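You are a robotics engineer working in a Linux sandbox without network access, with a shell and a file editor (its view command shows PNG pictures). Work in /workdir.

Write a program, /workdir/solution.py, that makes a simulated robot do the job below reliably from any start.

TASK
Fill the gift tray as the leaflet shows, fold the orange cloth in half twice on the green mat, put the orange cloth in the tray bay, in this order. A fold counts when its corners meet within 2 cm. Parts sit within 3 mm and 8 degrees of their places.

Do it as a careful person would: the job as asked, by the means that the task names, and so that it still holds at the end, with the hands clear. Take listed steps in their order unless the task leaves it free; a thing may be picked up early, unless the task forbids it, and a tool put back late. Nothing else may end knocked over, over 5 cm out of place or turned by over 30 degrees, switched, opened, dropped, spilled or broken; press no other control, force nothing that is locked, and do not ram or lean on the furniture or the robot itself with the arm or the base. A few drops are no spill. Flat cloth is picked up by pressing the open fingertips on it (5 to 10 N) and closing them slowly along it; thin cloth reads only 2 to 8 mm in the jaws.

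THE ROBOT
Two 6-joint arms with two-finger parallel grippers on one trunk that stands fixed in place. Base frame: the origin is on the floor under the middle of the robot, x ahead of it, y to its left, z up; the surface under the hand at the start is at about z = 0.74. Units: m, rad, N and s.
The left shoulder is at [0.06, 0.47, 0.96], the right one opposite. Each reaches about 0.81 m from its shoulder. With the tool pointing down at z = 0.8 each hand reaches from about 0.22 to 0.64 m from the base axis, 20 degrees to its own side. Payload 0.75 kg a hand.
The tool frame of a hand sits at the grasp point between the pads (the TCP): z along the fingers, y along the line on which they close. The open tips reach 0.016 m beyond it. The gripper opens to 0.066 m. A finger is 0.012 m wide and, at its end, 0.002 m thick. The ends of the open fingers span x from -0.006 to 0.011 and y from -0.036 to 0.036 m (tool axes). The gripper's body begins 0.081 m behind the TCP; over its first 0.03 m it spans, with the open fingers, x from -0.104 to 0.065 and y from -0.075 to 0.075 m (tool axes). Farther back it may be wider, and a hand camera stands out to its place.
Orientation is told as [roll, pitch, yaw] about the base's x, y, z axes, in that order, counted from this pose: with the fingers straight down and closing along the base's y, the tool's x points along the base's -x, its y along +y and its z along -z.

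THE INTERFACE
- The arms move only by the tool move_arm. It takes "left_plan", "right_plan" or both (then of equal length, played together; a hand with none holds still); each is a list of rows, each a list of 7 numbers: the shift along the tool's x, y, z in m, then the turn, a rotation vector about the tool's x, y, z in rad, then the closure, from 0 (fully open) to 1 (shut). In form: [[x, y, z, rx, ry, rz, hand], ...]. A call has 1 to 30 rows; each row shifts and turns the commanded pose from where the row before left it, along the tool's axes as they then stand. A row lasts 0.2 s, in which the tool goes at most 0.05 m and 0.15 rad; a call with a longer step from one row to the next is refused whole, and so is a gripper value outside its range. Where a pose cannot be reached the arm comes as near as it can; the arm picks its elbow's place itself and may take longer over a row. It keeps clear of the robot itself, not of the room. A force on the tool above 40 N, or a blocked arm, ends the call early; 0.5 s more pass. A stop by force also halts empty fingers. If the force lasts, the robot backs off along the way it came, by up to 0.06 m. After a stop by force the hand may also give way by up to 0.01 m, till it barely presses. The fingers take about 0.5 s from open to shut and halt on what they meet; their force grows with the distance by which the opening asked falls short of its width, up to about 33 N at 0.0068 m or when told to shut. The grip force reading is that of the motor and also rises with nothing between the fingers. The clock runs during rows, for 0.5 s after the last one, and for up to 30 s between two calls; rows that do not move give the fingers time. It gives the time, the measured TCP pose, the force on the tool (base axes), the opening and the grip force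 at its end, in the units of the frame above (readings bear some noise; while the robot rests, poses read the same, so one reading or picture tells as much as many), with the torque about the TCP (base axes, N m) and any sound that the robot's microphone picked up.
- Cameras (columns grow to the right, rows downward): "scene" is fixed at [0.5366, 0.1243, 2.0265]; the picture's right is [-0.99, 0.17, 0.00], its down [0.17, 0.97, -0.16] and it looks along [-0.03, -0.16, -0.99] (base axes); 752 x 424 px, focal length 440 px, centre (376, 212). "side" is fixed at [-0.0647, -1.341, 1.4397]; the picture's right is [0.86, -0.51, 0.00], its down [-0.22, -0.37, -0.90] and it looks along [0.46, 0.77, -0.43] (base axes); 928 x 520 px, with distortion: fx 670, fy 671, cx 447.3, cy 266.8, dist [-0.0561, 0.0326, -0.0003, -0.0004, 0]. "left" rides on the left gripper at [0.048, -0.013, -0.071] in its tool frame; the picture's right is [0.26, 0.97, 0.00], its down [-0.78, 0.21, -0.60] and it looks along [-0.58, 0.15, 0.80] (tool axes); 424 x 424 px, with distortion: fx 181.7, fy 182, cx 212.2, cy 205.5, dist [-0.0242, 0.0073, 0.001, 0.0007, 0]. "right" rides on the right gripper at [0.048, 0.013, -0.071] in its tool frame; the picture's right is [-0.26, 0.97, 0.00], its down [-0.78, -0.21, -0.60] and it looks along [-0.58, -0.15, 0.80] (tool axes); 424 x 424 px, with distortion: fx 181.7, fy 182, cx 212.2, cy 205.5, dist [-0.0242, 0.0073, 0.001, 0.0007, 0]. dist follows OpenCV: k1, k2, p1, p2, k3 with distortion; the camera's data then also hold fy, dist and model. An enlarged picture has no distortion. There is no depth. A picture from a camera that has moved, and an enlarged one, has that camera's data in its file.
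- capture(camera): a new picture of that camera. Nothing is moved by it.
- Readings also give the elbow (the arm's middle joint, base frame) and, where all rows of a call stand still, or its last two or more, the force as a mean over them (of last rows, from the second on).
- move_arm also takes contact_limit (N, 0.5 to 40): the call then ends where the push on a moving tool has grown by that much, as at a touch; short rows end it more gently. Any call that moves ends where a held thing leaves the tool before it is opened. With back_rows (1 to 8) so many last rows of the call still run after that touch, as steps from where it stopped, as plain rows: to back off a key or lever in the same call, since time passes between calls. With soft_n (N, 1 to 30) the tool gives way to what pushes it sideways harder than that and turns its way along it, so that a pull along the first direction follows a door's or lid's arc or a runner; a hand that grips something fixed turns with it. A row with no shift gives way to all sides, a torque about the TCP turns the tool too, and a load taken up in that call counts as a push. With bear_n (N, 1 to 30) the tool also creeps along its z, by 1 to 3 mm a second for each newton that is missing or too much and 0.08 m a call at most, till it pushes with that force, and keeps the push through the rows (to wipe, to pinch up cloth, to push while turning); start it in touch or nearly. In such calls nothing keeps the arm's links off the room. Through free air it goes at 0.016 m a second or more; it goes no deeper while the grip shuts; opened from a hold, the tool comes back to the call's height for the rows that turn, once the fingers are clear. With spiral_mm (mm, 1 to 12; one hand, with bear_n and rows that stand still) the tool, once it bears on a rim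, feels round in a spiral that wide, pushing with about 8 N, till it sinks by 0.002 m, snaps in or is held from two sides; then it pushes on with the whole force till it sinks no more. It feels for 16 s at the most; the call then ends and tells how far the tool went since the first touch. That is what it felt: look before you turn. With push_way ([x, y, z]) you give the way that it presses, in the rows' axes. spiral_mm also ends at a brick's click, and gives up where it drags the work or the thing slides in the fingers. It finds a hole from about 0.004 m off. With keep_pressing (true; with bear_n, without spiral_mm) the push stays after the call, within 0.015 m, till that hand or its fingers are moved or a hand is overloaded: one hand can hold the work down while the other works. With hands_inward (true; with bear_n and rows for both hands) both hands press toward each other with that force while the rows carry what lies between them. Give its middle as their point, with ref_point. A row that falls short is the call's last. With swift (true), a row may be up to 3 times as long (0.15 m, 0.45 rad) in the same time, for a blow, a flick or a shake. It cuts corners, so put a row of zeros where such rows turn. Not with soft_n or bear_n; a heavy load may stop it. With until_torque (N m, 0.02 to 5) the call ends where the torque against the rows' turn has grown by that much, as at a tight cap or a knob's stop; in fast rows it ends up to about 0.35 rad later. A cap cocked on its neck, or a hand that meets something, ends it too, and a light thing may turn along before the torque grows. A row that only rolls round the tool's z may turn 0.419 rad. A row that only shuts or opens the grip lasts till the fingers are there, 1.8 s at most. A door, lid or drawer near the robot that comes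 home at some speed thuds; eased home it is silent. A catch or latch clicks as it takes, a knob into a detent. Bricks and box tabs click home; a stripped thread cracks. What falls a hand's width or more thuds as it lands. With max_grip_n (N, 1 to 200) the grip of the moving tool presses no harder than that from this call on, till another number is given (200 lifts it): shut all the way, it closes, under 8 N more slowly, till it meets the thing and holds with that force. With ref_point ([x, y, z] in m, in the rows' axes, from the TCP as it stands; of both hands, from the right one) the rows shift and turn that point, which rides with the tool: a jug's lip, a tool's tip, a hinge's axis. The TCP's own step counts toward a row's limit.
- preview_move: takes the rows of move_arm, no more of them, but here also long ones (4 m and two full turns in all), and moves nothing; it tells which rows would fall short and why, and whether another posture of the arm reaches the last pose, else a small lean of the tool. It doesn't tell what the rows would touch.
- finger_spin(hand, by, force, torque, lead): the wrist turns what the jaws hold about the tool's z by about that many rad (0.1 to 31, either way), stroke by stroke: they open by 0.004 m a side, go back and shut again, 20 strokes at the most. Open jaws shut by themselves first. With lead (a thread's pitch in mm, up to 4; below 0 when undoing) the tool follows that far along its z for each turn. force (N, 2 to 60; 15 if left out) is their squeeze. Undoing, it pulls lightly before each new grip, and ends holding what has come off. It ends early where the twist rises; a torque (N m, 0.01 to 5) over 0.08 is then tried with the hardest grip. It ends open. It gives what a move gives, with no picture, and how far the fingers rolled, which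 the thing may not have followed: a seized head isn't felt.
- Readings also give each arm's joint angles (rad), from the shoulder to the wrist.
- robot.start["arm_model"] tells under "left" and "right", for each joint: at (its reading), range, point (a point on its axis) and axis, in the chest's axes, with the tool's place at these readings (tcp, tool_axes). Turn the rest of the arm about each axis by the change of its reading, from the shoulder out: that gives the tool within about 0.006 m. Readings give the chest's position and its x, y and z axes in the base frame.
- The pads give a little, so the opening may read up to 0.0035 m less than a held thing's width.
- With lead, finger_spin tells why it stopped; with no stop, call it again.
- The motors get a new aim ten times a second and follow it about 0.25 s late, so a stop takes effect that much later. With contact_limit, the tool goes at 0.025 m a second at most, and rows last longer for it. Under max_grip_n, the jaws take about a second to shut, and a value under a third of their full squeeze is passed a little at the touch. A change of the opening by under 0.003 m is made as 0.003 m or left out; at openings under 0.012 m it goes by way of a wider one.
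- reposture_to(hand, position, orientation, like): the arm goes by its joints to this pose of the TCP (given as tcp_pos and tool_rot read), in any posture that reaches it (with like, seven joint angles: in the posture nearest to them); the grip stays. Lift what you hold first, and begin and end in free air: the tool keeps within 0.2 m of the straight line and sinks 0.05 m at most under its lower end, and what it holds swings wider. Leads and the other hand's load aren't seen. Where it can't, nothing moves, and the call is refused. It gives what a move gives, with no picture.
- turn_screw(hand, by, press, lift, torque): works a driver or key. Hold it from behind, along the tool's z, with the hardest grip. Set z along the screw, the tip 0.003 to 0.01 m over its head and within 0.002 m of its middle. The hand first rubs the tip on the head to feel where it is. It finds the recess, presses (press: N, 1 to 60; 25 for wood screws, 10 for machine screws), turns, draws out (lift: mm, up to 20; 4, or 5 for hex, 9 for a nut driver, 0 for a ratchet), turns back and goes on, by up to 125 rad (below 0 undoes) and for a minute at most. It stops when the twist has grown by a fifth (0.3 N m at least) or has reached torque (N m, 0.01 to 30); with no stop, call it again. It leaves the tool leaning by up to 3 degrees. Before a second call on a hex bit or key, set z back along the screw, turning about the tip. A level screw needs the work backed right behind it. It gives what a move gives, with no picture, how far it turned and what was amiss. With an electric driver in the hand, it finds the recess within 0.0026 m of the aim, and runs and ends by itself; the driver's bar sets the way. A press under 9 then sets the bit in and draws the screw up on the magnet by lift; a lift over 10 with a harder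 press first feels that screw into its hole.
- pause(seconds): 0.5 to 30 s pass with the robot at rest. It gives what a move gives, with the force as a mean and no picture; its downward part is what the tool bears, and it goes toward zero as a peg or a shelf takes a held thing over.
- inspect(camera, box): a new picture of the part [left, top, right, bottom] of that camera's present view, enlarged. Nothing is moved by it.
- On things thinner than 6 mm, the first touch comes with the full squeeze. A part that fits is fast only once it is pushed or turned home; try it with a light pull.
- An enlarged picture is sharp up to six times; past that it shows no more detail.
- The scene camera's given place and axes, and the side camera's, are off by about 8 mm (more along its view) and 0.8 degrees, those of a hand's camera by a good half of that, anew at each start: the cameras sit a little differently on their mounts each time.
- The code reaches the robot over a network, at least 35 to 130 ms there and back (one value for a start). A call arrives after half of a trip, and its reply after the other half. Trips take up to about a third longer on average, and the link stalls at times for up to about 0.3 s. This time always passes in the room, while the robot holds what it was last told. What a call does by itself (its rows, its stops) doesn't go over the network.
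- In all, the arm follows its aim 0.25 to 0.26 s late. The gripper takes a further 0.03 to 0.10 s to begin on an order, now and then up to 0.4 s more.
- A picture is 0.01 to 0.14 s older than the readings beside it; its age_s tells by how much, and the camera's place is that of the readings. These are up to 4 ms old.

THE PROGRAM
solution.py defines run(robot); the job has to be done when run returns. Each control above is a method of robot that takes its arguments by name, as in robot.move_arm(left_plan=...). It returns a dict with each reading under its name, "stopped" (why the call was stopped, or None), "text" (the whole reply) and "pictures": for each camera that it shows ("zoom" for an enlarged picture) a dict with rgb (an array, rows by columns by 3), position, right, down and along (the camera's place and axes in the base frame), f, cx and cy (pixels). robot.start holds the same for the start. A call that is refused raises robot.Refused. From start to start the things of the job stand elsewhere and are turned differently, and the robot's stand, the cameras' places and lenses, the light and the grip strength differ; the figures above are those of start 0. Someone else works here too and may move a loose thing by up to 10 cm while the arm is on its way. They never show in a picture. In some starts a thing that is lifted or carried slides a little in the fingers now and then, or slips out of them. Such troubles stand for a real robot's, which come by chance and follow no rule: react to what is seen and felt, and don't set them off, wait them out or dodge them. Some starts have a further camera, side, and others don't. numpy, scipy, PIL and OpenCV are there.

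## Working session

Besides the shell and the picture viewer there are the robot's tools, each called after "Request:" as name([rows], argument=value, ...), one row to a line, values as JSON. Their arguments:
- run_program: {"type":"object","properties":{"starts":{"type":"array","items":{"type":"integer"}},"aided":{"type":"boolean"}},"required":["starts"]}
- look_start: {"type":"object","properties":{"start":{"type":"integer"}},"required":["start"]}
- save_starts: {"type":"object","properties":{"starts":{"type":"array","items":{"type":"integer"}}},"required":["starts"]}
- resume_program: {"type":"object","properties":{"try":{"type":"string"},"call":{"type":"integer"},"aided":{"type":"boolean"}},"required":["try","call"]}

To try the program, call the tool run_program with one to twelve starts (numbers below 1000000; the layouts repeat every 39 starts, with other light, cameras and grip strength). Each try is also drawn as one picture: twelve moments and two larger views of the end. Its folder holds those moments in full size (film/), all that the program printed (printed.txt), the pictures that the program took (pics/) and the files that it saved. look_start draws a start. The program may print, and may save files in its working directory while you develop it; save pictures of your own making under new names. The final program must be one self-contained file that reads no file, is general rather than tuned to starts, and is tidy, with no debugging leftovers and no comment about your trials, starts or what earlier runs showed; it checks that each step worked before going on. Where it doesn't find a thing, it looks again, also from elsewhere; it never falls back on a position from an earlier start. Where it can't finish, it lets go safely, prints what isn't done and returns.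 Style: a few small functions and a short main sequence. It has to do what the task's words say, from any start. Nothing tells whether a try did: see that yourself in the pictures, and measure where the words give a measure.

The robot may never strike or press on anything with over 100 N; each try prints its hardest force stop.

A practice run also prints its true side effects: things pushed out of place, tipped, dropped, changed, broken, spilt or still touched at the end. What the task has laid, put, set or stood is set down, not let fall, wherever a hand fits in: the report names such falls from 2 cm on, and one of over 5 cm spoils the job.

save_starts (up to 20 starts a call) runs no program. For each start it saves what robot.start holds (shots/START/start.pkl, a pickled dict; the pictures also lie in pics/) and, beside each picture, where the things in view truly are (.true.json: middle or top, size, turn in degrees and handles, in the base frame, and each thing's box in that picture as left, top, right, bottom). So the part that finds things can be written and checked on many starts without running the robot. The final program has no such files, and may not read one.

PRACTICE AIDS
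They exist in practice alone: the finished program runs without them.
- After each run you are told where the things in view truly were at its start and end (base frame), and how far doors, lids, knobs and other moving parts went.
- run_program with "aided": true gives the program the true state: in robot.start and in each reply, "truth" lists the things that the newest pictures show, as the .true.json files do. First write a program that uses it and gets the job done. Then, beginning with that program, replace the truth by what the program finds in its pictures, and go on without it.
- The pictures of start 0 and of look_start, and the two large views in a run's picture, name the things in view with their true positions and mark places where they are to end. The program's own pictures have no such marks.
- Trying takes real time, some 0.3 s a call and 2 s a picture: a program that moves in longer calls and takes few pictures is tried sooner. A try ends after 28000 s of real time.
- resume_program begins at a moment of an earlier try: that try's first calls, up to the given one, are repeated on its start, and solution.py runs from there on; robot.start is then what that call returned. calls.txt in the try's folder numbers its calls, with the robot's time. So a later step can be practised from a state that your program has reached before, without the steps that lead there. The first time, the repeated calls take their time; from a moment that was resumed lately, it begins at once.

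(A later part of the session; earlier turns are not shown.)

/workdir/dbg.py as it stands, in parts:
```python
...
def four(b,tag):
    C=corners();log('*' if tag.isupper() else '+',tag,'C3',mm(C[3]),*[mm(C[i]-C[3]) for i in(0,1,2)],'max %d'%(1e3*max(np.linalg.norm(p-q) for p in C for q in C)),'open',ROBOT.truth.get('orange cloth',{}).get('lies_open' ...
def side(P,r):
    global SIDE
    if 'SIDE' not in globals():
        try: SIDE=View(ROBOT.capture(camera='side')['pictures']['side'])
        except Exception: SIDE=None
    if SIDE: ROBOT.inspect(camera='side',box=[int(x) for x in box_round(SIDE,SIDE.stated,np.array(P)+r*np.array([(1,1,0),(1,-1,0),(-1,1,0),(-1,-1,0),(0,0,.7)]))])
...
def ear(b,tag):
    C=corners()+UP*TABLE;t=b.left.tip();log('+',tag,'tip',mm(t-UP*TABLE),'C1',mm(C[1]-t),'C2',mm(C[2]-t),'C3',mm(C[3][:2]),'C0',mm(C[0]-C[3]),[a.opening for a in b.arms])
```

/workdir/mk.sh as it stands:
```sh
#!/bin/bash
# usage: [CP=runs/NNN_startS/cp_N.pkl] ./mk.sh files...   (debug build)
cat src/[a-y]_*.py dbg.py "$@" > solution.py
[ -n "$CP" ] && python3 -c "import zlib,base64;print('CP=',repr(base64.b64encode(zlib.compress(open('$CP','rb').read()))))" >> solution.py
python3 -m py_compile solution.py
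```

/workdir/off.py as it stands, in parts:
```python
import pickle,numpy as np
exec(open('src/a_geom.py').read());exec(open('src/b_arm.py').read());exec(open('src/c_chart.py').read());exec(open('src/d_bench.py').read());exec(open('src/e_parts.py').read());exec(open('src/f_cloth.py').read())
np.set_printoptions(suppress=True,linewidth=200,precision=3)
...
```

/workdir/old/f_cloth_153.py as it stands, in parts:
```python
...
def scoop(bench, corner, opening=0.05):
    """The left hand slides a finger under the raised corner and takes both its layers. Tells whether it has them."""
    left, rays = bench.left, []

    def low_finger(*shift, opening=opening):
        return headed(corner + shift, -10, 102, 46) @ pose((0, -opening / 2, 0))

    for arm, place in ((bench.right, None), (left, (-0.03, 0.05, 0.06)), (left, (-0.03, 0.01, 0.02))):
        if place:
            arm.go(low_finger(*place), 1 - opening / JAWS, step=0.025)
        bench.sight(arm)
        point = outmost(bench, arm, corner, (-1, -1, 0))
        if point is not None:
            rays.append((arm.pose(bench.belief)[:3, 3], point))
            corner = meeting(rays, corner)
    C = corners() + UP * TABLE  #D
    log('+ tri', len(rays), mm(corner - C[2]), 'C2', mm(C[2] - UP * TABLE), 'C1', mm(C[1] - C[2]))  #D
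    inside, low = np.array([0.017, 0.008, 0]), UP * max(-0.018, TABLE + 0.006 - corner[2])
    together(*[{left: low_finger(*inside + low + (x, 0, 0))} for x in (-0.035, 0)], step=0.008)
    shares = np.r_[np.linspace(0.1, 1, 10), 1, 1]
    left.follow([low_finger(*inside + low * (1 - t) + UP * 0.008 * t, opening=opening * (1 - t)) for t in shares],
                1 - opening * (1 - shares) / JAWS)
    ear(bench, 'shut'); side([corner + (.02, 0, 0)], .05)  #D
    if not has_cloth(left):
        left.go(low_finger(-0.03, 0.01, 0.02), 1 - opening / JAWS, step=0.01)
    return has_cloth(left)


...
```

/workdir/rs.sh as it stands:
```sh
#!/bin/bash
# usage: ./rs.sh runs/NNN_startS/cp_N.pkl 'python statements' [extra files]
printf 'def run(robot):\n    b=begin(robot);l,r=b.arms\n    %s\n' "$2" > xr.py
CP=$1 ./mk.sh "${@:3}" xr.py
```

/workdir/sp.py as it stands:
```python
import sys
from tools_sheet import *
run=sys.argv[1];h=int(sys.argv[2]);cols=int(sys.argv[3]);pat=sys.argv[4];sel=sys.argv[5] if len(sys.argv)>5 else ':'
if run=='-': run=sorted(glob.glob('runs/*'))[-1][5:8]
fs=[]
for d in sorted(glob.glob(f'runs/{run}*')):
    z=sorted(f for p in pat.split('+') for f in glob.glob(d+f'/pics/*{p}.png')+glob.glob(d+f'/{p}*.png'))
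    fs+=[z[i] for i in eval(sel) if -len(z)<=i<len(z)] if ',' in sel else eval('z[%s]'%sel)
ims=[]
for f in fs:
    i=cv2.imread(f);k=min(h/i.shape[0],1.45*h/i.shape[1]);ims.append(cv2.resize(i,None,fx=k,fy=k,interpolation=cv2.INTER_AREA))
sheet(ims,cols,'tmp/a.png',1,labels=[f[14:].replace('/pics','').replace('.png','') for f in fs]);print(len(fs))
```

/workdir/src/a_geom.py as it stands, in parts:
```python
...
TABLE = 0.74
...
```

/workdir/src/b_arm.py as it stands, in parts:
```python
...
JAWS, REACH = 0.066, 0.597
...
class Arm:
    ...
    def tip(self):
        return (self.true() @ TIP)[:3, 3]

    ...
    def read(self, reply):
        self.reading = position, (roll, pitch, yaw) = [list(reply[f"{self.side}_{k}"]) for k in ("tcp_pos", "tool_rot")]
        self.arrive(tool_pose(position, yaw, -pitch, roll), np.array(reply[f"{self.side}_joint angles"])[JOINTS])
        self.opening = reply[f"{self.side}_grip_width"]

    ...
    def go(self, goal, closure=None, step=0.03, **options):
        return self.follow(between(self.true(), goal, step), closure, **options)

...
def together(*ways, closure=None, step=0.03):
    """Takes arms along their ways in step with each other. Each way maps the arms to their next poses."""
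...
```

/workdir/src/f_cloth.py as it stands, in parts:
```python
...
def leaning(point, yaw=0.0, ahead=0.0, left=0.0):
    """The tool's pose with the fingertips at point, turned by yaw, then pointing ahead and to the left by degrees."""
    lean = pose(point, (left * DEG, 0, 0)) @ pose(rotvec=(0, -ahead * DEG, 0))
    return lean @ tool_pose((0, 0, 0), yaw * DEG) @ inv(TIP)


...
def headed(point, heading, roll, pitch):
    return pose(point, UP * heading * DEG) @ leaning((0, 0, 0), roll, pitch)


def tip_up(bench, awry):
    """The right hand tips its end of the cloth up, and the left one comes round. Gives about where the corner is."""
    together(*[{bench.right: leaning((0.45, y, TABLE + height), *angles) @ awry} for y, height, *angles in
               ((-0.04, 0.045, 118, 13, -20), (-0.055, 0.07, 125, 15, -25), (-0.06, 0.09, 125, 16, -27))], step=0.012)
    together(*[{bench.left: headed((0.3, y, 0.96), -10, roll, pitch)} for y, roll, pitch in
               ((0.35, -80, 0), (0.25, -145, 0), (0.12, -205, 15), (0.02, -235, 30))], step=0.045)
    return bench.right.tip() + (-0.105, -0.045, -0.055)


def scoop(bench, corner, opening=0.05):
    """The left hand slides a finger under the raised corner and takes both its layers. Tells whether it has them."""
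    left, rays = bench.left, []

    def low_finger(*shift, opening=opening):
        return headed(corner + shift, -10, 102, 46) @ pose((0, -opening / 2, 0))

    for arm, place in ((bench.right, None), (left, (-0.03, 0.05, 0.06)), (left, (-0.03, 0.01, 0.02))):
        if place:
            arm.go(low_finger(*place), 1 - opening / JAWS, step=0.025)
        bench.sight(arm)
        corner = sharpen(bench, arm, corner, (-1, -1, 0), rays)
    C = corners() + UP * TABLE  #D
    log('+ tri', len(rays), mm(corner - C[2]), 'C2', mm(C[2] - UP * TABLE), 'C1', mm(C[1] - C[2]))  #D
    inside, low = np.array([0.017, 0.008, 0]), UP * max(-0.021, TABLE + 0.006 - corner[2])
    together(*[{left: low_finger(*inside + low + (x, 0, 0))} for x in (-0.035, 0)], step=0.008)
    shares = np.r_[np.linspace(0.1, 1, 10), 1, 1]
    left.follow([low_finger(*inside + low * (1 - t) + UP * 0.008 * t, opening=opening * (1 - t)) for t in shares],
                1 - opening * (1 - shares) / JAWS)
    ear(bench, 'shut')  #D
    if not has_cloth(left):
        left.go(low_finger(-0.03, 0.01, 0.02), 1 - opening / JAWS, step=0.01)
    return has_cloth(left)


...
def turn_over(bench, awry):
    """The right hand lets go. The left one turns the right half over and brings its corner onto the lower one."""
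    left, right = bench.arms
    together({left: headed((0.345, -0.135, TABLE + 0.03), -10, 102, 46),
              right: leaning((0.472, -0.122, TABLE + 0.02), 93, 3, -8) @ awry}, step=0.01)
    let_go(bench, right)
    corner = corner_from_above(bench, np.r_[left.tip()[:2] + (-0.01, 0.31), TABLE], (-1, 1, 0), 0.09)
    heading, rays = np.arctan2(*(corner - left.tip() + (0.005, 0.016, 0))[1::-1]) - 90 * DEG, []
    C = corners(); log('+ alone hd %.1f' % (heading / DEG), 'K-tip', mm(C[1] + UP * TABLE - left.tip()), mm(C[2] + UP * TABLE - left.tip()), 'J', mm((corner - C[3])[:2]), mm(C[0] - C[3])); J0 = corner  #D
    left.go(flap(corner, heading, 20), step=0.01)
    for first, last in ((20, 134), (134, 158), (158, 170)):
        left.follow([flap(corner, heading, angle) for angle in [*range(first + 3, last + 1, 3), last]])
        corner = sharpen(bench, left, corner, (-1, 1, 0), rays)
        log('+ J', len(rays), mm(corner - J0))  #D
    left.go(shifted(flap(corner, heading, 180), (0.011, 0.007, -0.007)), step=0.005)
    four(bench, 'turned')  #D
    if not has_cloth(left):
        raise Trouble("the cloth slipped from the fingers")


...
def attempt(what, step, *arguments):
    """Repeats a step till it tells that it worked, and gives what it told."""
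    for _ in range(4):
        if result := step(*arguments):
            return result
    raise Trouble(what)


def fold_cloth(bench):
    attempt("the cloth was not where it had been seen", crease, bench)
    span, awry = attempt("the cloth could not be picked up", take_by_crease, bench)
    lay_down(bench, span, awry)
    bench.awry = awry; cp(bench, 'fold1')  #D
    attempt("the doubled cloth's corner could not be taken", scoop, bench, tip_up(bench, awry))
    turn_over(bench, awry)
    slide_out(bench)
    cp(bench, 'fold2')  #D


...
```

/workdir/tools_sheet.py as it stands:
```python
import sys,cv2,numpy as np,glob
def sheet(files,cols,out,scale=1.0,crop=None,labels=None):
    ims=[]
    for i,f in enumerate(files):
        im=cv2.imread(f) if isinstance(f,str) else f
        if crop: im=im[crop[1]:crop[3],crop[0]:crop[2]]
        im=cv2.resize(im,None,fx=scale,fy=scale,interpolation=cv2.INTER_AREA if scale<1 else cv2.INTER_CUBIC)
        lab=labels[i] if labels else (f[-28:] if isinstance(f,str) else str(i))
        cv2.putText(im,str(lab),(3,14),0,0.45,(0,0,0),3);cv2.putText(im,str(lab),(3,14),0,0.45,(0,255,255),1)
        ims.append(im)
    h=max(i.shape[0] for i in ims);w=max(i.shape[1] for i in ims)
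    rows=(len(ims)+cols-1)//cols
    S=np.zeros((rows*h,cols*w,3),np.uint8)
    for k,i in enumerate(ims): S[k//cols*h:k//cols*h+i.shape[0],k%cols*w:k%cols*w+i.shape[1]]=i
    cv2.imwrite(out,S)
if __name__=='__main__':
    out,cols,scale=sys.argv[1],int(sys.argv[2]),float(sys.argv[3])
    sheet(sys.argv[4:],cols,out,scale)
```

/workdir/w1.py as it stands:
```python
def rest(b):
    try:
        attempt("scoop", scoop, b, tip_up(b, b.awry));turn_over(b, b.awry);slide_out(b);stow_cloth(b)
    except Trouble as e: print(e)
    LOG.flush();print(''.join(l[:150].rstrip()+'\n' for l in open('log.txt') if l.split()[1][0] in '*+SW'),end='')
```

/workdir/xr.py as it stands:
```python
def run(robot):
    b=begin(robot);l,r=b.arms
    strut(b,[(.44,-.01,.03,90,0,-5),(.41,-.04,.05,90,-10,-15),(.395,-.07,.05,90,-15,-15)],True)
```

```bash
cd /workdir; ./rs.sh runs/157_start26/cp_236.pkl 'trough(b,[(.44,-.03,.02,90,-3,-5),(.43,-.065,.025,90,-13,-10),(.425,-.09,.035,90,-22,-10),(.42,-.1,.05,90,-27,-10),(.42,-.1,.05,102,-27,-10),(.42,-.1,.065,102,-27,-10),(.42,-.1,.065,114,-27,-10)],(2,3,4,6))' w3.py
```

```text
(no output)
```

Request:
resume_program(try="runs/157_start26", call=236, aided=true)

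```text
start 26: the program ran to its end; ended at 358 s after 20 calls; force stops 0; side effects: gift cloth is still touched; picture: runs/164_start26/film.png
truly, at the start (base frame, m): incense stand middle [0.64, -0.279, 0.757], turned 61.0 degrees; blue powder jar middle [0.573, -0.253, 0.765], turned -34.0 degrees; brass bell middle [0.311, -0.193, 0.779], turned 134.0 degrees; green powder jar middle [0.404, -0.229, 0.765], turned 25.0 degrees; brass candlestick middle [0.429, -0.147, 0.763], turned -25.0 degrees; white candle middle [0.499, -0.204, 0.765], turned -28.0 degrees; stubby incense stick middle [0.668, -0.196, 0.758], turned -98.0 degrees; orange cloth middle [0.529, 0.063, 0.742], its own corners [[0.359, 0.227, 0.74], [0.359, -0.102, 0.74], [0.699, -0.103, 0.74], [0.699, 0.227, 0.74]], 100% lying open; green mat top [0.597, -0.13, 0.74], turned -90.0 degrees; tray bay top [0.415, -0.435, 0.745], turned -90.0 degrees; red-lined gift tray middle [0.446, -0.435, 0.752], turned -90.0 degrees
truly, at the end (base frame, m): incense stand middle [0.562, -0.342, 0.769], turned -12.0 degrees; blue powder jar middle [0.561, -0.382, 0.777], turned -34.0 degrees; brass bell middle [0.562, -0.432, 0.791], turned 135.0 degrees; green powder jar middle [0.561, -0.481, 0.777], turned 25.0 degrees; brass candlestick middle [0.562, -0.528, 0.775], turned -26.0 degrees; white candle middle [0.562, -0.527, 0.807], turned -28.0 degrees; stubby incense stick middle [0.562, -0.342, 0.792], turned 171.0 degrees; orange cloth middle [0.402, 0.029, 0.751], its own corners [[0.348, 0.203, 0.741], [0.31, -0.132, 0.75], [0.314, -0.133, 0.747], [0.356, 0.203, 0.74]], 40% lying open; green mat top [0.597, -0.13, 0.74], turned -90.0 degrees; tray bay top [0.415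, -0.435, 0.745], turned -90.0 degrees; red-lined gift tray middle [0.446, -0.435, 0.752], turned -90.0 degrees; floor fan vanes middle [0.497, 0.734, 0.99], turned to 0.0 degrees (shut 0.0, open 180.0); leaflet middle [0.802, -0.357, 0.873], turned -89.0 degrees
truly, parts that move: floor fan vanes turns from 0 (shut) to 180 (open) degrees: 0 at the start, 0 to 0 on the way, 0 at the end
237 * 0 R (446,-1,6) C2 (329,-35,0) C1-C2 (-6,3,0) C3 (316,304) (-7,-1,1) 0.0017
239 * 0 [90, -3, -5] R (442,-29,22) C2 (325,-58,1) C1-C2 (-5,2,0) C3 (331,282) (-7,-1,1) 0.0017
241 * 1 [90, -13, -10] R (429,-64,25) C2 (309,-82,6) C1-C2 (-5,3,1) C3 (350,255) (-7,0,1) 0.0017
243 * 2 [90, -22, -10] R (425,-90,35) C2 (305,-106,3) C1-C2 (-4,1,5) C3 (358,229) (-7,0,1) 0.0017
247 * 3 [90, -27, -10] R (420,-99,49) C2 (304,-119,5) C1-C2 (-4,2,6) C3 (361,216) (-8,0,1) 0.0017
250 * 4 [102, -27, -10] R (420,-100,51) C2 (305,-120,10) C1-C2 (-4,1,3) C3 (360,214) (-8,-1,1) 0.0017
253 * 5 [102, -27, -10] R (420,-99,68) C2 (312,-129,17) C1-C2 (-5,2,4) C3 (357,206) (-8,0,1) 0.0017
255 * 6 [114, -27, -10] R (418,-103,62) C2 (314,-133,7) C1-C2 (-4,1,3) C3 (356,204) (-8,-1,1) 0.0017
```

```bash
cd /workdir; python3 sp.py - 260 4 zoom '-4:'
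```

```text
4
```

View /workdir/tmp/a.png

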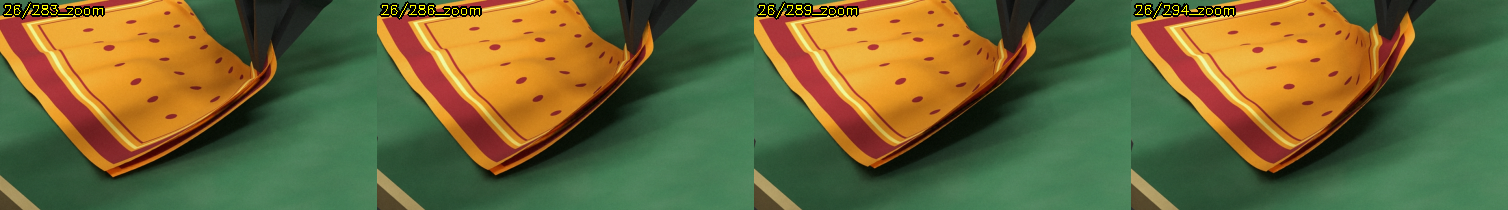

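```bash
cd /workdir; ./rs.sh runs/157_start26/cp_236.pkl 'trough(b,[(.445,-.1,.012,90,0,0),(.44,-.095,.035,90,-5,-8),(.435,-.08,.055,90,-10,-15),(.43,-.065,.07,90,-10,-15),(.43,-.055,.08,90,-5,-15),(.43,-.055,.08,78,-5,-15),(.415,-.055,.08,90,-5,-20),(.415,-.055,.08,90,10,-30),(.415,-.055,.1,90,10,-30)],(3,6,8))' w3.py
```

```text
(no output)
```

Request:
resume_program(try="runs/157_start26", call=236, aided=true)

```text
start 26: the program ran to its end; ended at 362 s after 23 calls; force stops 0; side effects: gift cloth is still touched; picture: runs/165_start26/film.png
truly, at the start (base frame, m): incense stand middle [0.64, -0.279, 0.757], turned 61.0 degrees; blue powder jar middle [0.573, -0.253, 0.765], turned -34.0 degrees; brass bell middle [0.311, -0.193, 0.779], turned 134.0 degrees; green powder jar middle [0.404, -0.229, 0.765], turned 25.0 degrees; brass candlestick middle [0.429, -0.147, 0.763], turned -25.0 degrees; white candle middle [0.499, -0.204, 0.765], turned -28.0 degrees; stubby incense stick middle [0.668, -0.196, 0.758], turned -98.0 degrees; orange cloth middle [0.529, 0.063, 0.742], its own corners [[0.359, 0.227, 0.74], [0.359, -0.102, 0.74], [0.699, -0.103, 0.74], [0.699, 0.227, 0.74]], 100% lying open; green mat top [0.597, -0.13, 0.74], turned -90.0 degrees; tray bay top [0.415, -0.435, 0.745], turned -90.0 degrees; red-lined gift tray middle [0.446, -0.435, 0.752], turned -90.0 degrees
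truly, at the end (base frame, m): incense stand middle [0.562, -0.342, 0.769], turned -12.0 degrees; blue powder jar middle [0.561, -0.382, 0.777], turned -34.0 degrees; brass bell middle [0.562, -0.432, 0.791], turned 135.0 degrees; green powder jar middle [0.561, -0.481, 0.777], turned 25.0 degrees; brass candlestick middle [0.562, -0.528, 0.775], turned -26.0 degrees; white candle middle [0.562, -0.527, 0.807], turned -28.0 degrees; stubby incense stick middle [0.562, -0.342, 0.792], turned 171.0 degrees; orange cloth middle [0.404, 0.051, 0.761], its own corners [[0.346, 0.217, 0.741], [0.316, -0.108, 0.786], [0.321, -0.109, 0.787], [0.354, 0.218, 0.74]], 37% lying open; green mat top [0.597, -0.13, 0.74], turned -90.0 degrees; tray bay top [0.415, -0.435, 0.745], turned -90.0 degrees; floor fan vanes middle [0.497, 0.734, 0.99], turned to 0.0 degrees (shut 0.0, open 180.0); red-lined gift tray middle [0.446, -0.435, 0.752], turned -90.0 degrees
truly, parts that move: floor fan vanes turns from 0 (shut) to 180 (open) degrees: 0 at the start, 0 to 0 on the way, 0 at the end
237 * 0 R (446,-1,6) C2 (329,-35,0) C1-C2 (-6,3,0) C3 (316,304) (-7,-1,1) 0.0017
239 * 0 [90, 0, 0] R (445,-99,11) C2 (327,-117,0) C1-C2 (-7,1,0) C3 (354,222) (-7,-2,1) 0.0017
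241 * 1 [90, -5, -8] R (441,-95,36) C2 (329,-120,2) C1-C2 (-7,1,0) C3 (354,219) (-7,-2,1) 0.0017
243 * 2 [90, -10, -15] R (435,-80,56) C2 (328,-118,14) C1-C2 (-6,0,-1) C3 (354,219) (-7,-2,1) 0.0017
245 * 3 [90, -10, -15] R (429,-64,70) C2 (327,-114,27) C1-C2 (-5,0,-1) C3 (354,219) (-7,-2,1) 0.0017
249 * 4 [90, -5, -15] R (431,-55,80) C2 (327,-108,45) C1-C2 (-4,0,-1) C3 (354,219) (-8,-2,1) 0.0017
251 * 5 [78, -5, -15] R (431,-56,80) C2 (327,-109,42) C1-C2 (-2,0,0) C3 (354,219) (-8,-2,1) 0.0017
253 * 6 [90, -5, -20] R (415,-56,80) C2 (325,-114,24) C1-C2 (-2,0,-1) C3 (354,219) (-8,-2,1) 0.0017
256 * 7 [90, 10, -30] R (414,-52,81) C2 (325,-113,29) C1-C2 (-3,0,-2) C3 (354,218) (-8,-1,1) 0.0017
258 * 8 [90, 10, -30] R (416,-55,101) C2 (321,-109,47) C1-C2 (-5,1,-1) C3 (354,218) (-8,-1,1) 0.0017
```

```bash
cd /workdir; python3 sp.py - 260 4 zoom '-3:'
```

```text
3
```

View /workdir/tmp/a.png

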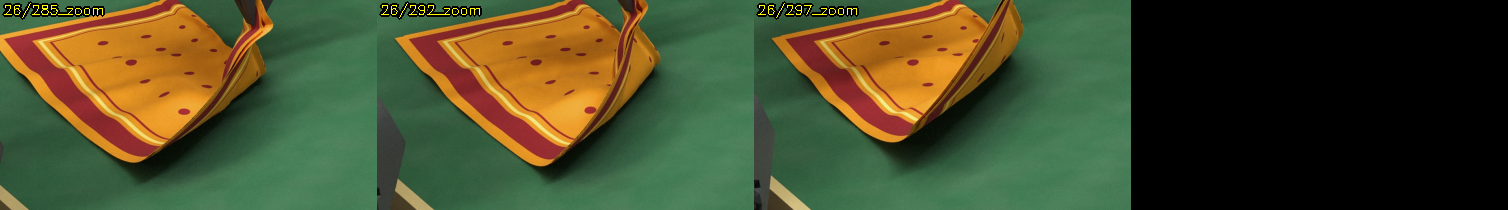

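```bash
cd /workdir; python3 - <<'E'
s=open('src/f_cloth.py').read()
a=s.index('def tip_up(');b=s.index('def scoop(')
s=s[:a]+'''def curl_up(bench, awry):
    """The right hand draws the cloth to the right and curls its end up like a page, which raises the near corner."""
    way = ((0.47, -0.1, 0.012, 4, 0), (0.465, -0.095, 0.035, 4, -8), (0.46, -0.082, 0.056, 5, -15),
           (0.458, -0.068, 0.075, 6, -15))
    together(*[{bench.right: leaning((x, y, TABLE + height), 90, *lean) @ awry} for x, y, height, *lean in way], step=0.012)
    return bench.right.tip() + (-0.103, -0.046, -0.042)


def come_round(bench):
    """The left hand comes to the cloth's near side, one finger over the other."""
    together(*[{bench.left: headed((0.3, y, 0.96), -10, roll, pitch)} for y, roll, pitch in
               ((0.35, -80, 0), (0.25, -145, 0), (0.12, -205, 15), (0.02, -235, 30))], step=0.045)


'''+s[b:]
s=s.replace('''def scoop(bench, corner, opening=0.05):''','''def scoop(bench, awry, opening=0.05):''').replace("left, rays = bench.left, []\n","left, corner, rays = bench.left, curl_up(bench, awry), []\n")
s=s.replace("headed(corner + shift, -10, 102, 46)","headed(corner + shift, -10, 110, 46)")
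s=s.replace('''    attempt("the doubled cloth's corner could not be taken", scoop, bench, tip_up(bench, awry))''','''    come_round(bench)
    attempt("the doubled cloth's corner could not be taken", scoop, bench, awry)''')
s=s.replace("        left.go(low_finger(-0.03, 0.01, 0.02), 1 - opening / JAWS, step=0.01)\n","        left.go(low_finger(-0.03, 0.03, 0.06), 1 - opening / JAWS, step=0.01)\n")
s=s.replace("max(-0.021, TABLE + 0.006 - corner[2])","max(-0.024, TABLE + 0.006 - corner[2])")
s=s.replace("    ear(bench, 'shut')  #D","    ear(bench, 'shut'); side([corner + (.02, 0, 0)], .05)  #D")
s=s.replace("    four(bench, 'turned')  #D","    four(bench, 'turned'); side([corner + (.02, -.02, .01)], .06)  #D")
open('src/f_cloth.py','w').write(s)
s=open('w1.py').read().replace('attempt("scoop", scoop, b, tip_up(b, b.awry))','come_round(b);attempt("scoop", scoop, b, b.awry)');open('w1.py','w').write(s)
E
./rs.sh runs/157_start26/cp_236.pkl 'rest(b)' w1.py; for s in 21 17 9 35; do echo $s; grep -h -E " (shut|alone|J|turned|FOLD2|BAY) " runs/157_start$s/log.txt | tail -8 | cut -c1-130; done
```

```text
21
229 + shut tip (364,-111,35) C1 (-1,-7,5) C2 (2,-9,2) C3 (322,204) C0 (-6,-1,1) [0.0015, 0.0015]
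234 + alone hd 1.2 K-tip (-2,-8,5) (1,-10,2) J (0,-1) (-7,0,1)
238 + J 0 (0,0,0)
240 + J 1 (-5,-3,-1)
242 + J 2 (-5,-2,1)
244 + turned C3 (332,183,0) (-4,5,1) (8,3,15) (13,9,11) max 20 open 0.23 w [0.0015, 0.0198]
249 * FOLD2 C3 (320,184,0) (-6,5,1) (0,4,8) (-2,3,14) max 14 open 0.22 w [0.0118, 0.0198]
262 * BAY C3 (312,-342,5) (-4,7,1) (14,9,14) (9,8,20) max 23 open 0.23 w [0.0118, 0.0201]
17
269 + shut tip (386,-89,10) C1 (10,6,4) C2 (-1,-4,-1) C3 (321,208) C0 (-2,0,1) [0.0018, 0.0016]
274 + alone hd 5.5 K-tip (13,-3,-9) (-3,-7,-4) J (-1,-1) (-3,2,1)
278 + J 0 (0,0,0)
280 + J 1 (-4,-17,1)
282 + J 2 (-4,-16,2)
284 + turned C3 (305,148,0) (-2,5,0) (17,-10,2) (17,2,10) max 24 open 0.21 w [0.0018, 0.0196]
289 * FOLD2 C3 (304,148,0) (-1,6,1) (18,-9,1) (6,-8,7) max 24 open 0.21 w [0.012, 0.0196]
302 * BAY C3 (313,-201,5) (-4,3,1) (17,-19,1) (1,-12,5) max 30 open 0.2 w [0.012, 0.02]
9
253 + shut tip (379,-100,26) C1 (-6,-8,10) C2 (21,-15,-1) C3 (337,188) C0 (-3,-2,1) [0.002, 0.0017]
258 + alone hd 4.3 K-tip (-17,-4,1) (14,-12,-7) J (-7,3) (-5,5,1)
262 + J 1 (-3,-14,-1)
264 + J 2 (-3,-13,-1)
266 + J 3 (-3,-12,0)
268 + turned C3 (323,136,0) (-2,10,1) (-3,-1,25) (13,5,1) max 29 open 0.21 w [0.0017, 0.0197]
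273 * FOLD2 C3 (321,136,0) (-2,10,1) (-21,-10,0) (7,-3,5) max 29 open 0.22 w [0.0119, 0.0197]
286 * BAY C3 (291,-170,5) (-2,0,21) (-27,-19,0) (-3,-10,9) max 37 open 0.21 w [0.0119, 0.02]
35
224 + shut tip (378,-117,48) C1 (-7,0,10) C2 (-6,-11,9) C3 (331,190) C0 (9,9,1) [0.0019, 0.0016]
229 + alone hd 1.4 K-tip (-12,-2,10) (-11,-13,9) J (-7,3) (11,8,1)
233 + J 0 (0,0,0)
235 + J 1 (-2,-7,0)
237 + J 2 (-2,-7,1)
239 + turned C3 (341,172,0) (14,9,1) (5,-14,22) (8,2,19) max 32 open 0.22 w [0.0019, 0.0196]
244 * FOLD2 C3 (340,172,0) (14,9,1) (0,-13,15) (3,0,19) max 29 open 0.22 w [0.012, 0.0196]
257 * BAY C3 (314,-288,5) (13,7,1) (-1,-10,1) (-3,-2,10) max 22 open 0.21 w [0.012, 0.0195]
```

Request:
resume_program(try="runs/157_start26", call=236, aided=true)

```text
start 26: the program ran to its end; ended at 441 s after 52 calls; force stops 0; side effects: none; picture: runs/166_start26/film.png
truly, at the start (base frame, m): incense stand middle [0.64, -0.279, 0.757], turned 61.0 degrees; blue powder jar middle [0.573, -0.253, 0.765], turned -34.0 degrees; brass bell middle [0.311, -0.193, 0.779], turned 134.0 degrees; green powder jar middle [0.404, -0.229, 0.765], turned 25.0 degrees; brass candlestick middle [0.429, -0.147, 0.763], turned -25.0 degrees; white candle middle [0.499, -0.204, 0.765], turned -28.0 degrees; stubby incense stick middle [0.668, -0.196, 0.758], turned -98.0 degrees; orange cloth middle [0.529, 0.063, 0.742], its own corners [[0.359, 0.227, 0.74], [0.359, -0.102, 0.74], [0.699, -0.103, 0.74], [0.699, 0.227, 0.74]], 100% lying open; green mat top [0.597, -0.13, 0.74], turned -90.0 degrees; tray bay top [0.415, -0.435, 0.745], turned -90.0 degrees; red-lined gift tray middle [0.446, -0.435, 0.752], turned -90.0 degrees
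truly, at the end (base frame, m): incense stand middle [0.562, -0.342, 0.769], turned -12.0 degrees; blue powder jar middle [0.561, -0.382, 0.777], turned -34.0 degrees; brass bell middle [0.562, -0.432, 0.791], turned 135.0 degrees; green powder jar middle [0.561, -0.481, 0.777], turned 25.0 degrees; brass candlestick middle [0.562, -0.528, 0.775], turned -26.0 degrees; white candle middle [0.562, -0.527, 0.807], turned -28.0 degrees; stubby incense stick middle [0.562, -0.342, 0.792], turned 171.0 degrees; orange cloth middle [0.425, -0.421, 0.75], its own corners [[0.348, -0.345, 0.745], [0.355, -0.349, 0.76], [0.359, -0.35, 0.761], [0.365, -0.343, 0.745]], 19% lying open; green mat top [0.597, -0.13, 0.74], turned -90.0 degrees; tray bay top [0.415, -0.435, 0.745], turned -90.0 degrees; gold parcel middle [0.387, -0.825, 0.757], turned -85.0 degrees; floor fan vanes middle [0.497, 0.734, 0.99], turned to 0.0 degrees (shut 0.0, open 180.0); red-lined gift tray middle [0.446, -0.435, 0.752], turned -90.0 degrees; wick packet middle [0.497, -0.825, 0.755], turned -93.0 degrees
truly, parts that move: floor fan vanes turns from 0 (shut) to 180 (open) degrees: 0 at the start, 0 to 0 on the way, 0 at the end; teal box lid flap turns from 90 (shut) to 0 (open) degrees: 0 at the start, 0 to 0 on the way, 0 at the end
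248 + tri 2 (-2,-1,7) C2 (363,-122,31) C1 (-7,-2,-2)
251 + shut tip (378,-110,43) C1 (-15,-9,4) C2 (-10,-10,-3) C3 (348,209) C0 (-11,-6,1) [0.0017, 0.0017]
253 WRIST left 58 0.591 [  77.   70.   37.  -49.   62. -171.]
258 + alone hd 0.5 K-tip (-26,-14,3) (-21,-15,-3) J (-8,1) (-12,-2,1)
262 + J 0 (0,0,0)
264 + J 1 (-4,-10,0)
266 + J 2 (-4,-11,-2)
268 + turned C3 (348,169,0) (-10,0,0) (1,-7,17) (8,-5,10) max 21 open 0.21 w [0.0017, 0.0199]
274 * FOLD2 C3 (322,170,0) (-11,-1,1) (-6,-5,14) (-2,-12,19) max 22 open 0.21 w [0.0118, 0.0199]
287 * BAY C3 (365,-343,5) (-17,-2,0) (-9,-6,15) (-7,-7,16) max 19 open 0.19 w [0.0118, 0.0204]
```

```bash
cd /workdir; python3 sp.py - 300 4 zoom '-7:'
```

```text
6
```

View /workdir/tmp/a.png

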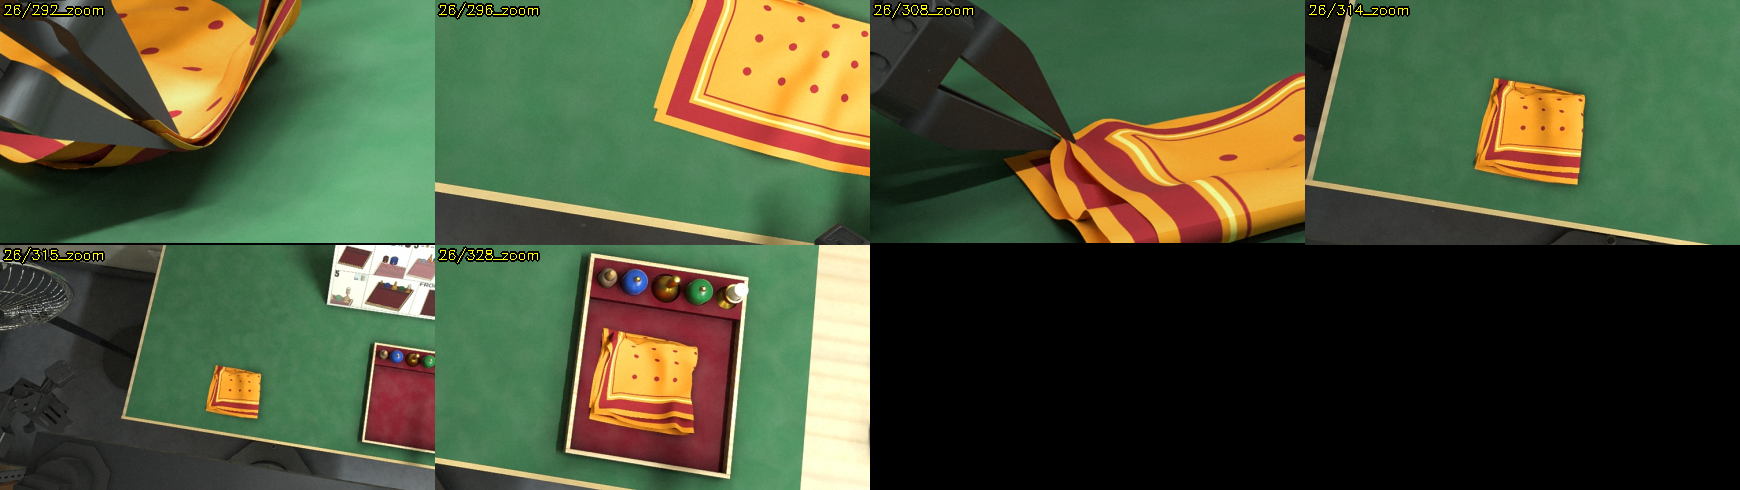

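```bash
cd /workdir; grep -n -A34 "checkpoint stick" runs/157_start1/log.txt | cut -c1-175 | sed 's/sight r/s/' | tail -31; grep -n -A3 "^def is_" src/c_chart.py; grep -n "^TABLE\|^RIM\|^TRAY_X\|^CLOTH\|^BAY\|FLOOR =\|FLOOR,\|^SOCKETS\|^WELLS" src/a_geom.py; grep -h -B3 "miss\*" runs/157_start15/log.txt runs/157_start32/log.txt | grep "down\|over" | cut -c1-80 | head -24
```

```text
93-154 s tray0.7(170) fing0.9(132) stand0.7(23) blue ja1.0(11) green j0.8(5) bell0.2(8) stick0.9(44) mat1.0(11) d [ 1.3 -0.4  0.1] [ 0.1 -0.1 -0.1] tip [ 516.2 -193.3  8
94-156 s tray0.7(137) fing0.8(139) stand0.9(24) blue ja1.0(12) green j0.7(11) bell0.9(21) stick1.0(45) mat1.0(11) d [ 1.3  0.  -0. ] [-0.  -0.2  0. ] tip [ 520.8 -196.1 
95-158 s tray0.7(138) fing0.9(138) stand1.0(24) blue ja1.0(14) green j0.8(11) bell0.9(17) stick0.9(44) mat1.0(11) d [ 1.2 -0.2 -0.1] [ 0.1 -0.2 -0. ] tip [ 520.  -196.9 
96-158 over stick [ 0.8 15.5  1.1] T(0,-1,15)1
97-160 s tray0.7(136) fing0.8(139) stand1.0(28) blue ja1.0(15) green j0.8(10) bell0.6(14) stick0.9(46) mat1.0(12) d [ 1.4 -0.2 -0.2] [-0.  -0.2 -0. ] tip [ 518.6 -199.3 
98-160 down stick [ 1.7 13.3  0.5] T(-1,-3,12)1
99-162 s tray0.9(130) fing0.9(128) stand1.0(17) blue ja1.0(15) green j0.7(7) bell0.8(16) stick0.7(28) mat1.0(13) d [ 1.4 -0.2  0.3] [-0.  -0.2 -0.1] tip [ 518.5 -194.3  
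100-162 down stick [3.5 5.7 1.5] T(-2,1,5)13
101-162 miss* stick
102-164 s tray0.7(153) fing0.8(140) stand0.8(23) blue ja0.9(11) green j0.7(11) bell0.8(16) stick0.7(42) mat1.0(11) d [ 1.2 -0.4 -0.4] [-0.  -0.2 -0.2] tip [ 518.5 -194.2
103-166 s tray0.7(139) fing0.8(141) stand1.0(29) blue ja0.9(10) green j0.7(10) bell0.8(28) stick0.8(38) mat1.0(12) d [ 1.2 -0.4 -0.3] [-0.  -0.1 -0.1] tip [ 520.1 -200.9
104-168 s tray0.7(139) fing0.9(138) stand1.0(24) blue ja1.0(12) green j0.7(10) bell0.8(21) stick0.9(36) mat1.0(13) d [ 1.4  0.1 -0.3] [ 0.  -0.1 -0. ] tip [ 519.8 -198.7
105-168 over stick [ 0.8 17.6  1. ] T(0,-4,16)11
106-170 s tray0.6(130) fing0.9(130) stand1.0(20) blue ja1.0(14) green j0.8(11) bell0.6(24) stick1.0(42) mat1.0(12) d [ 1.4 -0.5 -0.2] [-0.  -0.2 -0.1] tip [ 521.1 -196.4
107-170 down stick [ 2.2 12.6  1.1] T(2,-2,10)11
108-172 s tray0.6(128) fing0.9(123) stand0.9(16) blue ja1.0(16) green j0.7(11) bell0.8(26) stick0.8(33) mat1.0(13) d [ 1.5 -0.6 -0.4] [ 0.  -0.2 -0.1] tip [ 521.2 -194. 
109-172 down stick [ 4.5 10.6  1. ] T(2,0,9)17
110-172 miss* stick
111-174 s tray0.7(143) fing0.8(142) stand0.8(25) blue ja1.0(11) green j0.7(6) bell0.6(15) stick0.6(39) mat1.0(12) d [ 1.  -0.1 -0.3] [ 0.  -0.3  0.1] tip [ 517.4 -198.5 
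112-176 s tray0.6(134) fing0.8(137) stand1.0(23) blue ja1.0(12) green j0.8(11) bell0.8(23) stick0.8(37) mat1.0(12) d [ 1.3 -0.2 -0.5] [-0.  -0.1 -0. ] tip [ 520.1 -197.2
113-176 over stick [ 1.1 18.6  0.6] T(1,-3,17)16
114-178 s tray0.5(127) fing0.9(131) stand1.0(23) blue ja0.9(11) green j0.6(11) bell0.7(22) stick0.8(44) mat1.0(12) d [ 1.4 -0.4  0.2] [ 0.1 -0.2 -0.1] tip [ 520.5 -197.2
115-178 down stick [ 1.4 12.   0.4] T(2,-3,10)16
116-180 s tray0.5(127) fing0.9(130) stand0.6(17) blue ja1.0(11) green j0.8(10) bell0.8(33) stick0.9(43) mat1.0(13) d [ 1.8 -0.4  0.3] [ 0.1 -0.2 -0.1] tip [ 521.5 -195.9
117-180 down stick [ 2.6 11.1  1.3] T(2,-2,10)18
118-180 miss* stick
119-182 s tray0.6(139) fing0.9(138) stand1.0(22) blue ja0.9(12) green j0.9(9) bell0.8(12) stick0.8(42) mat1.0(11) d [ 1.1 -0.1 -0. ] [ 0.  -0.2  0.1] tip [ 518.  -198.3 
120-184 s tray0.7(134) fing0.8(138) stand1.0(23) blue ja1.0(12) green j0.6(8) bell0.7(35) stick0.7(37) mat1.0(11) d [ 1.3 -0.2 -0. ] [ 0.1 -0.2 -0. ] tip [ 521.2 -198.5 
121-186 s tray0.7(132) fing0.9(133) stand1.0(19) blue ja0.9(12) green j0.8(12) bell0.7(23) stick0.8(45) mat1.0(11) d [1.3 0.  0.1] [-0.  -0.2 -0. ] tip [ 519.9 -195.6  8
122-188 s tray0.6(135) fing0.9(138) stand1.0(24) blue ja1.0(12) green j0.8(8) bell0.8(19) stick0.7(35) mat1.0(11) d [ 1.1 -0.   0. ] [ 0.  -0.2  0. ] tip [ 518.9 -198.  
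123-188 over stick [ 0.7 17.9  0.9] T(0,-4,16)17
60:def is_green(rgb):
61-    return (rgb[..., 1] > 1.25 * rgb[..., 0] + 3) & (rgb[..., 1] > 1.05 * rgb[..., 2])
62-
63-
64:def is_crimson(rgb):
65-    return (rgb[..., 0] > 1.7 * rgb[..., 1] + 8) & (rgb[..., 2] > 0.75 * rgb[..., 1])
66-
67-
68:def is_vivid(rgb):
69-    return rgb[..., 0] > 2 * rgb[..., 1:].min(-1) + 8
70-
71-
72:def is_warm(rgb):
73-    return (rgb[..., 0] > 0.97 * rgb[..., 1]) & (rgb[..., 0] > 1.25 * rgb[..., 2] + 28)
74-
75-
7:TABLE = 0.74
13:TRAY_X, TRAY_Y, WALL, RIM, FLOOR = 0.153, 0.122, 0.006, 0.024, 0.005
14:CLOTH = 0.34
15:BAY_X, BLOCK_X, WELL_X, WELL_FLOOR = -0.031, 0.085, 0.116, 0.012
17:WELLS = {"stand": (0.094, 0.0147), "blue jar": (0.053, 0.0197), "bell": (0.0023, 0.0227),
21:SOCKETS = {"stick": ("stand", 0.022), "candle": ("candlestick", 0.0295)}
130 down bell [1.4 2.2 0.5] T(0,0,0)2
132 down bell [3.7 1.9 0.9] T(1,1,0)0
140 down bell [1.  3.2 0.3] T(0,-2,-1)3
142 down bell [3.7 2.3 0.6] T(1,0,0)0
152 down bell [2.3 2.7 0.2] T(0,-1,0)2
154 down bell [3.3 2.3 0.9] T(1,0,0)1
164 down bell [1.6 3.7 0.1] T(0,-1,1)3
166 down bell [3.3 1.7 0.6] T(1,0,0)0
174 down bell [1.3 4.9 0.3] T(0,-2,3)2
176 down bell [3.2 2.  0.2] T(0,0,0)1
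77 down candlestick [ 2.1 12.2  0.1] T(2,1,10)2
79 down candlestick [ 2.6 12.   1.4] T(2,0,10)3
89 over candlestick [ 0.8 19.2  0.3] T(0,0,17)3
91 down candlestick [ 4.8 12.5  0.6] T(4,0,11)1
126 down green jar [ 2.5 10.9  0.2] T(2,0,11)1
128 down green jar [2.  9.9 0.8] T(2,0,10)2
173 down bell [1.5 2.3 0.5] T(0,-1,0)2
175 down bell [3.  2.3 1.1] T(0,0,0)1
206 over stick [ 1.1 16.6  0.1] T(0,1,16)1
208 down stick [ 3.1 13.3  0.6] T(3,-2,12)1
```

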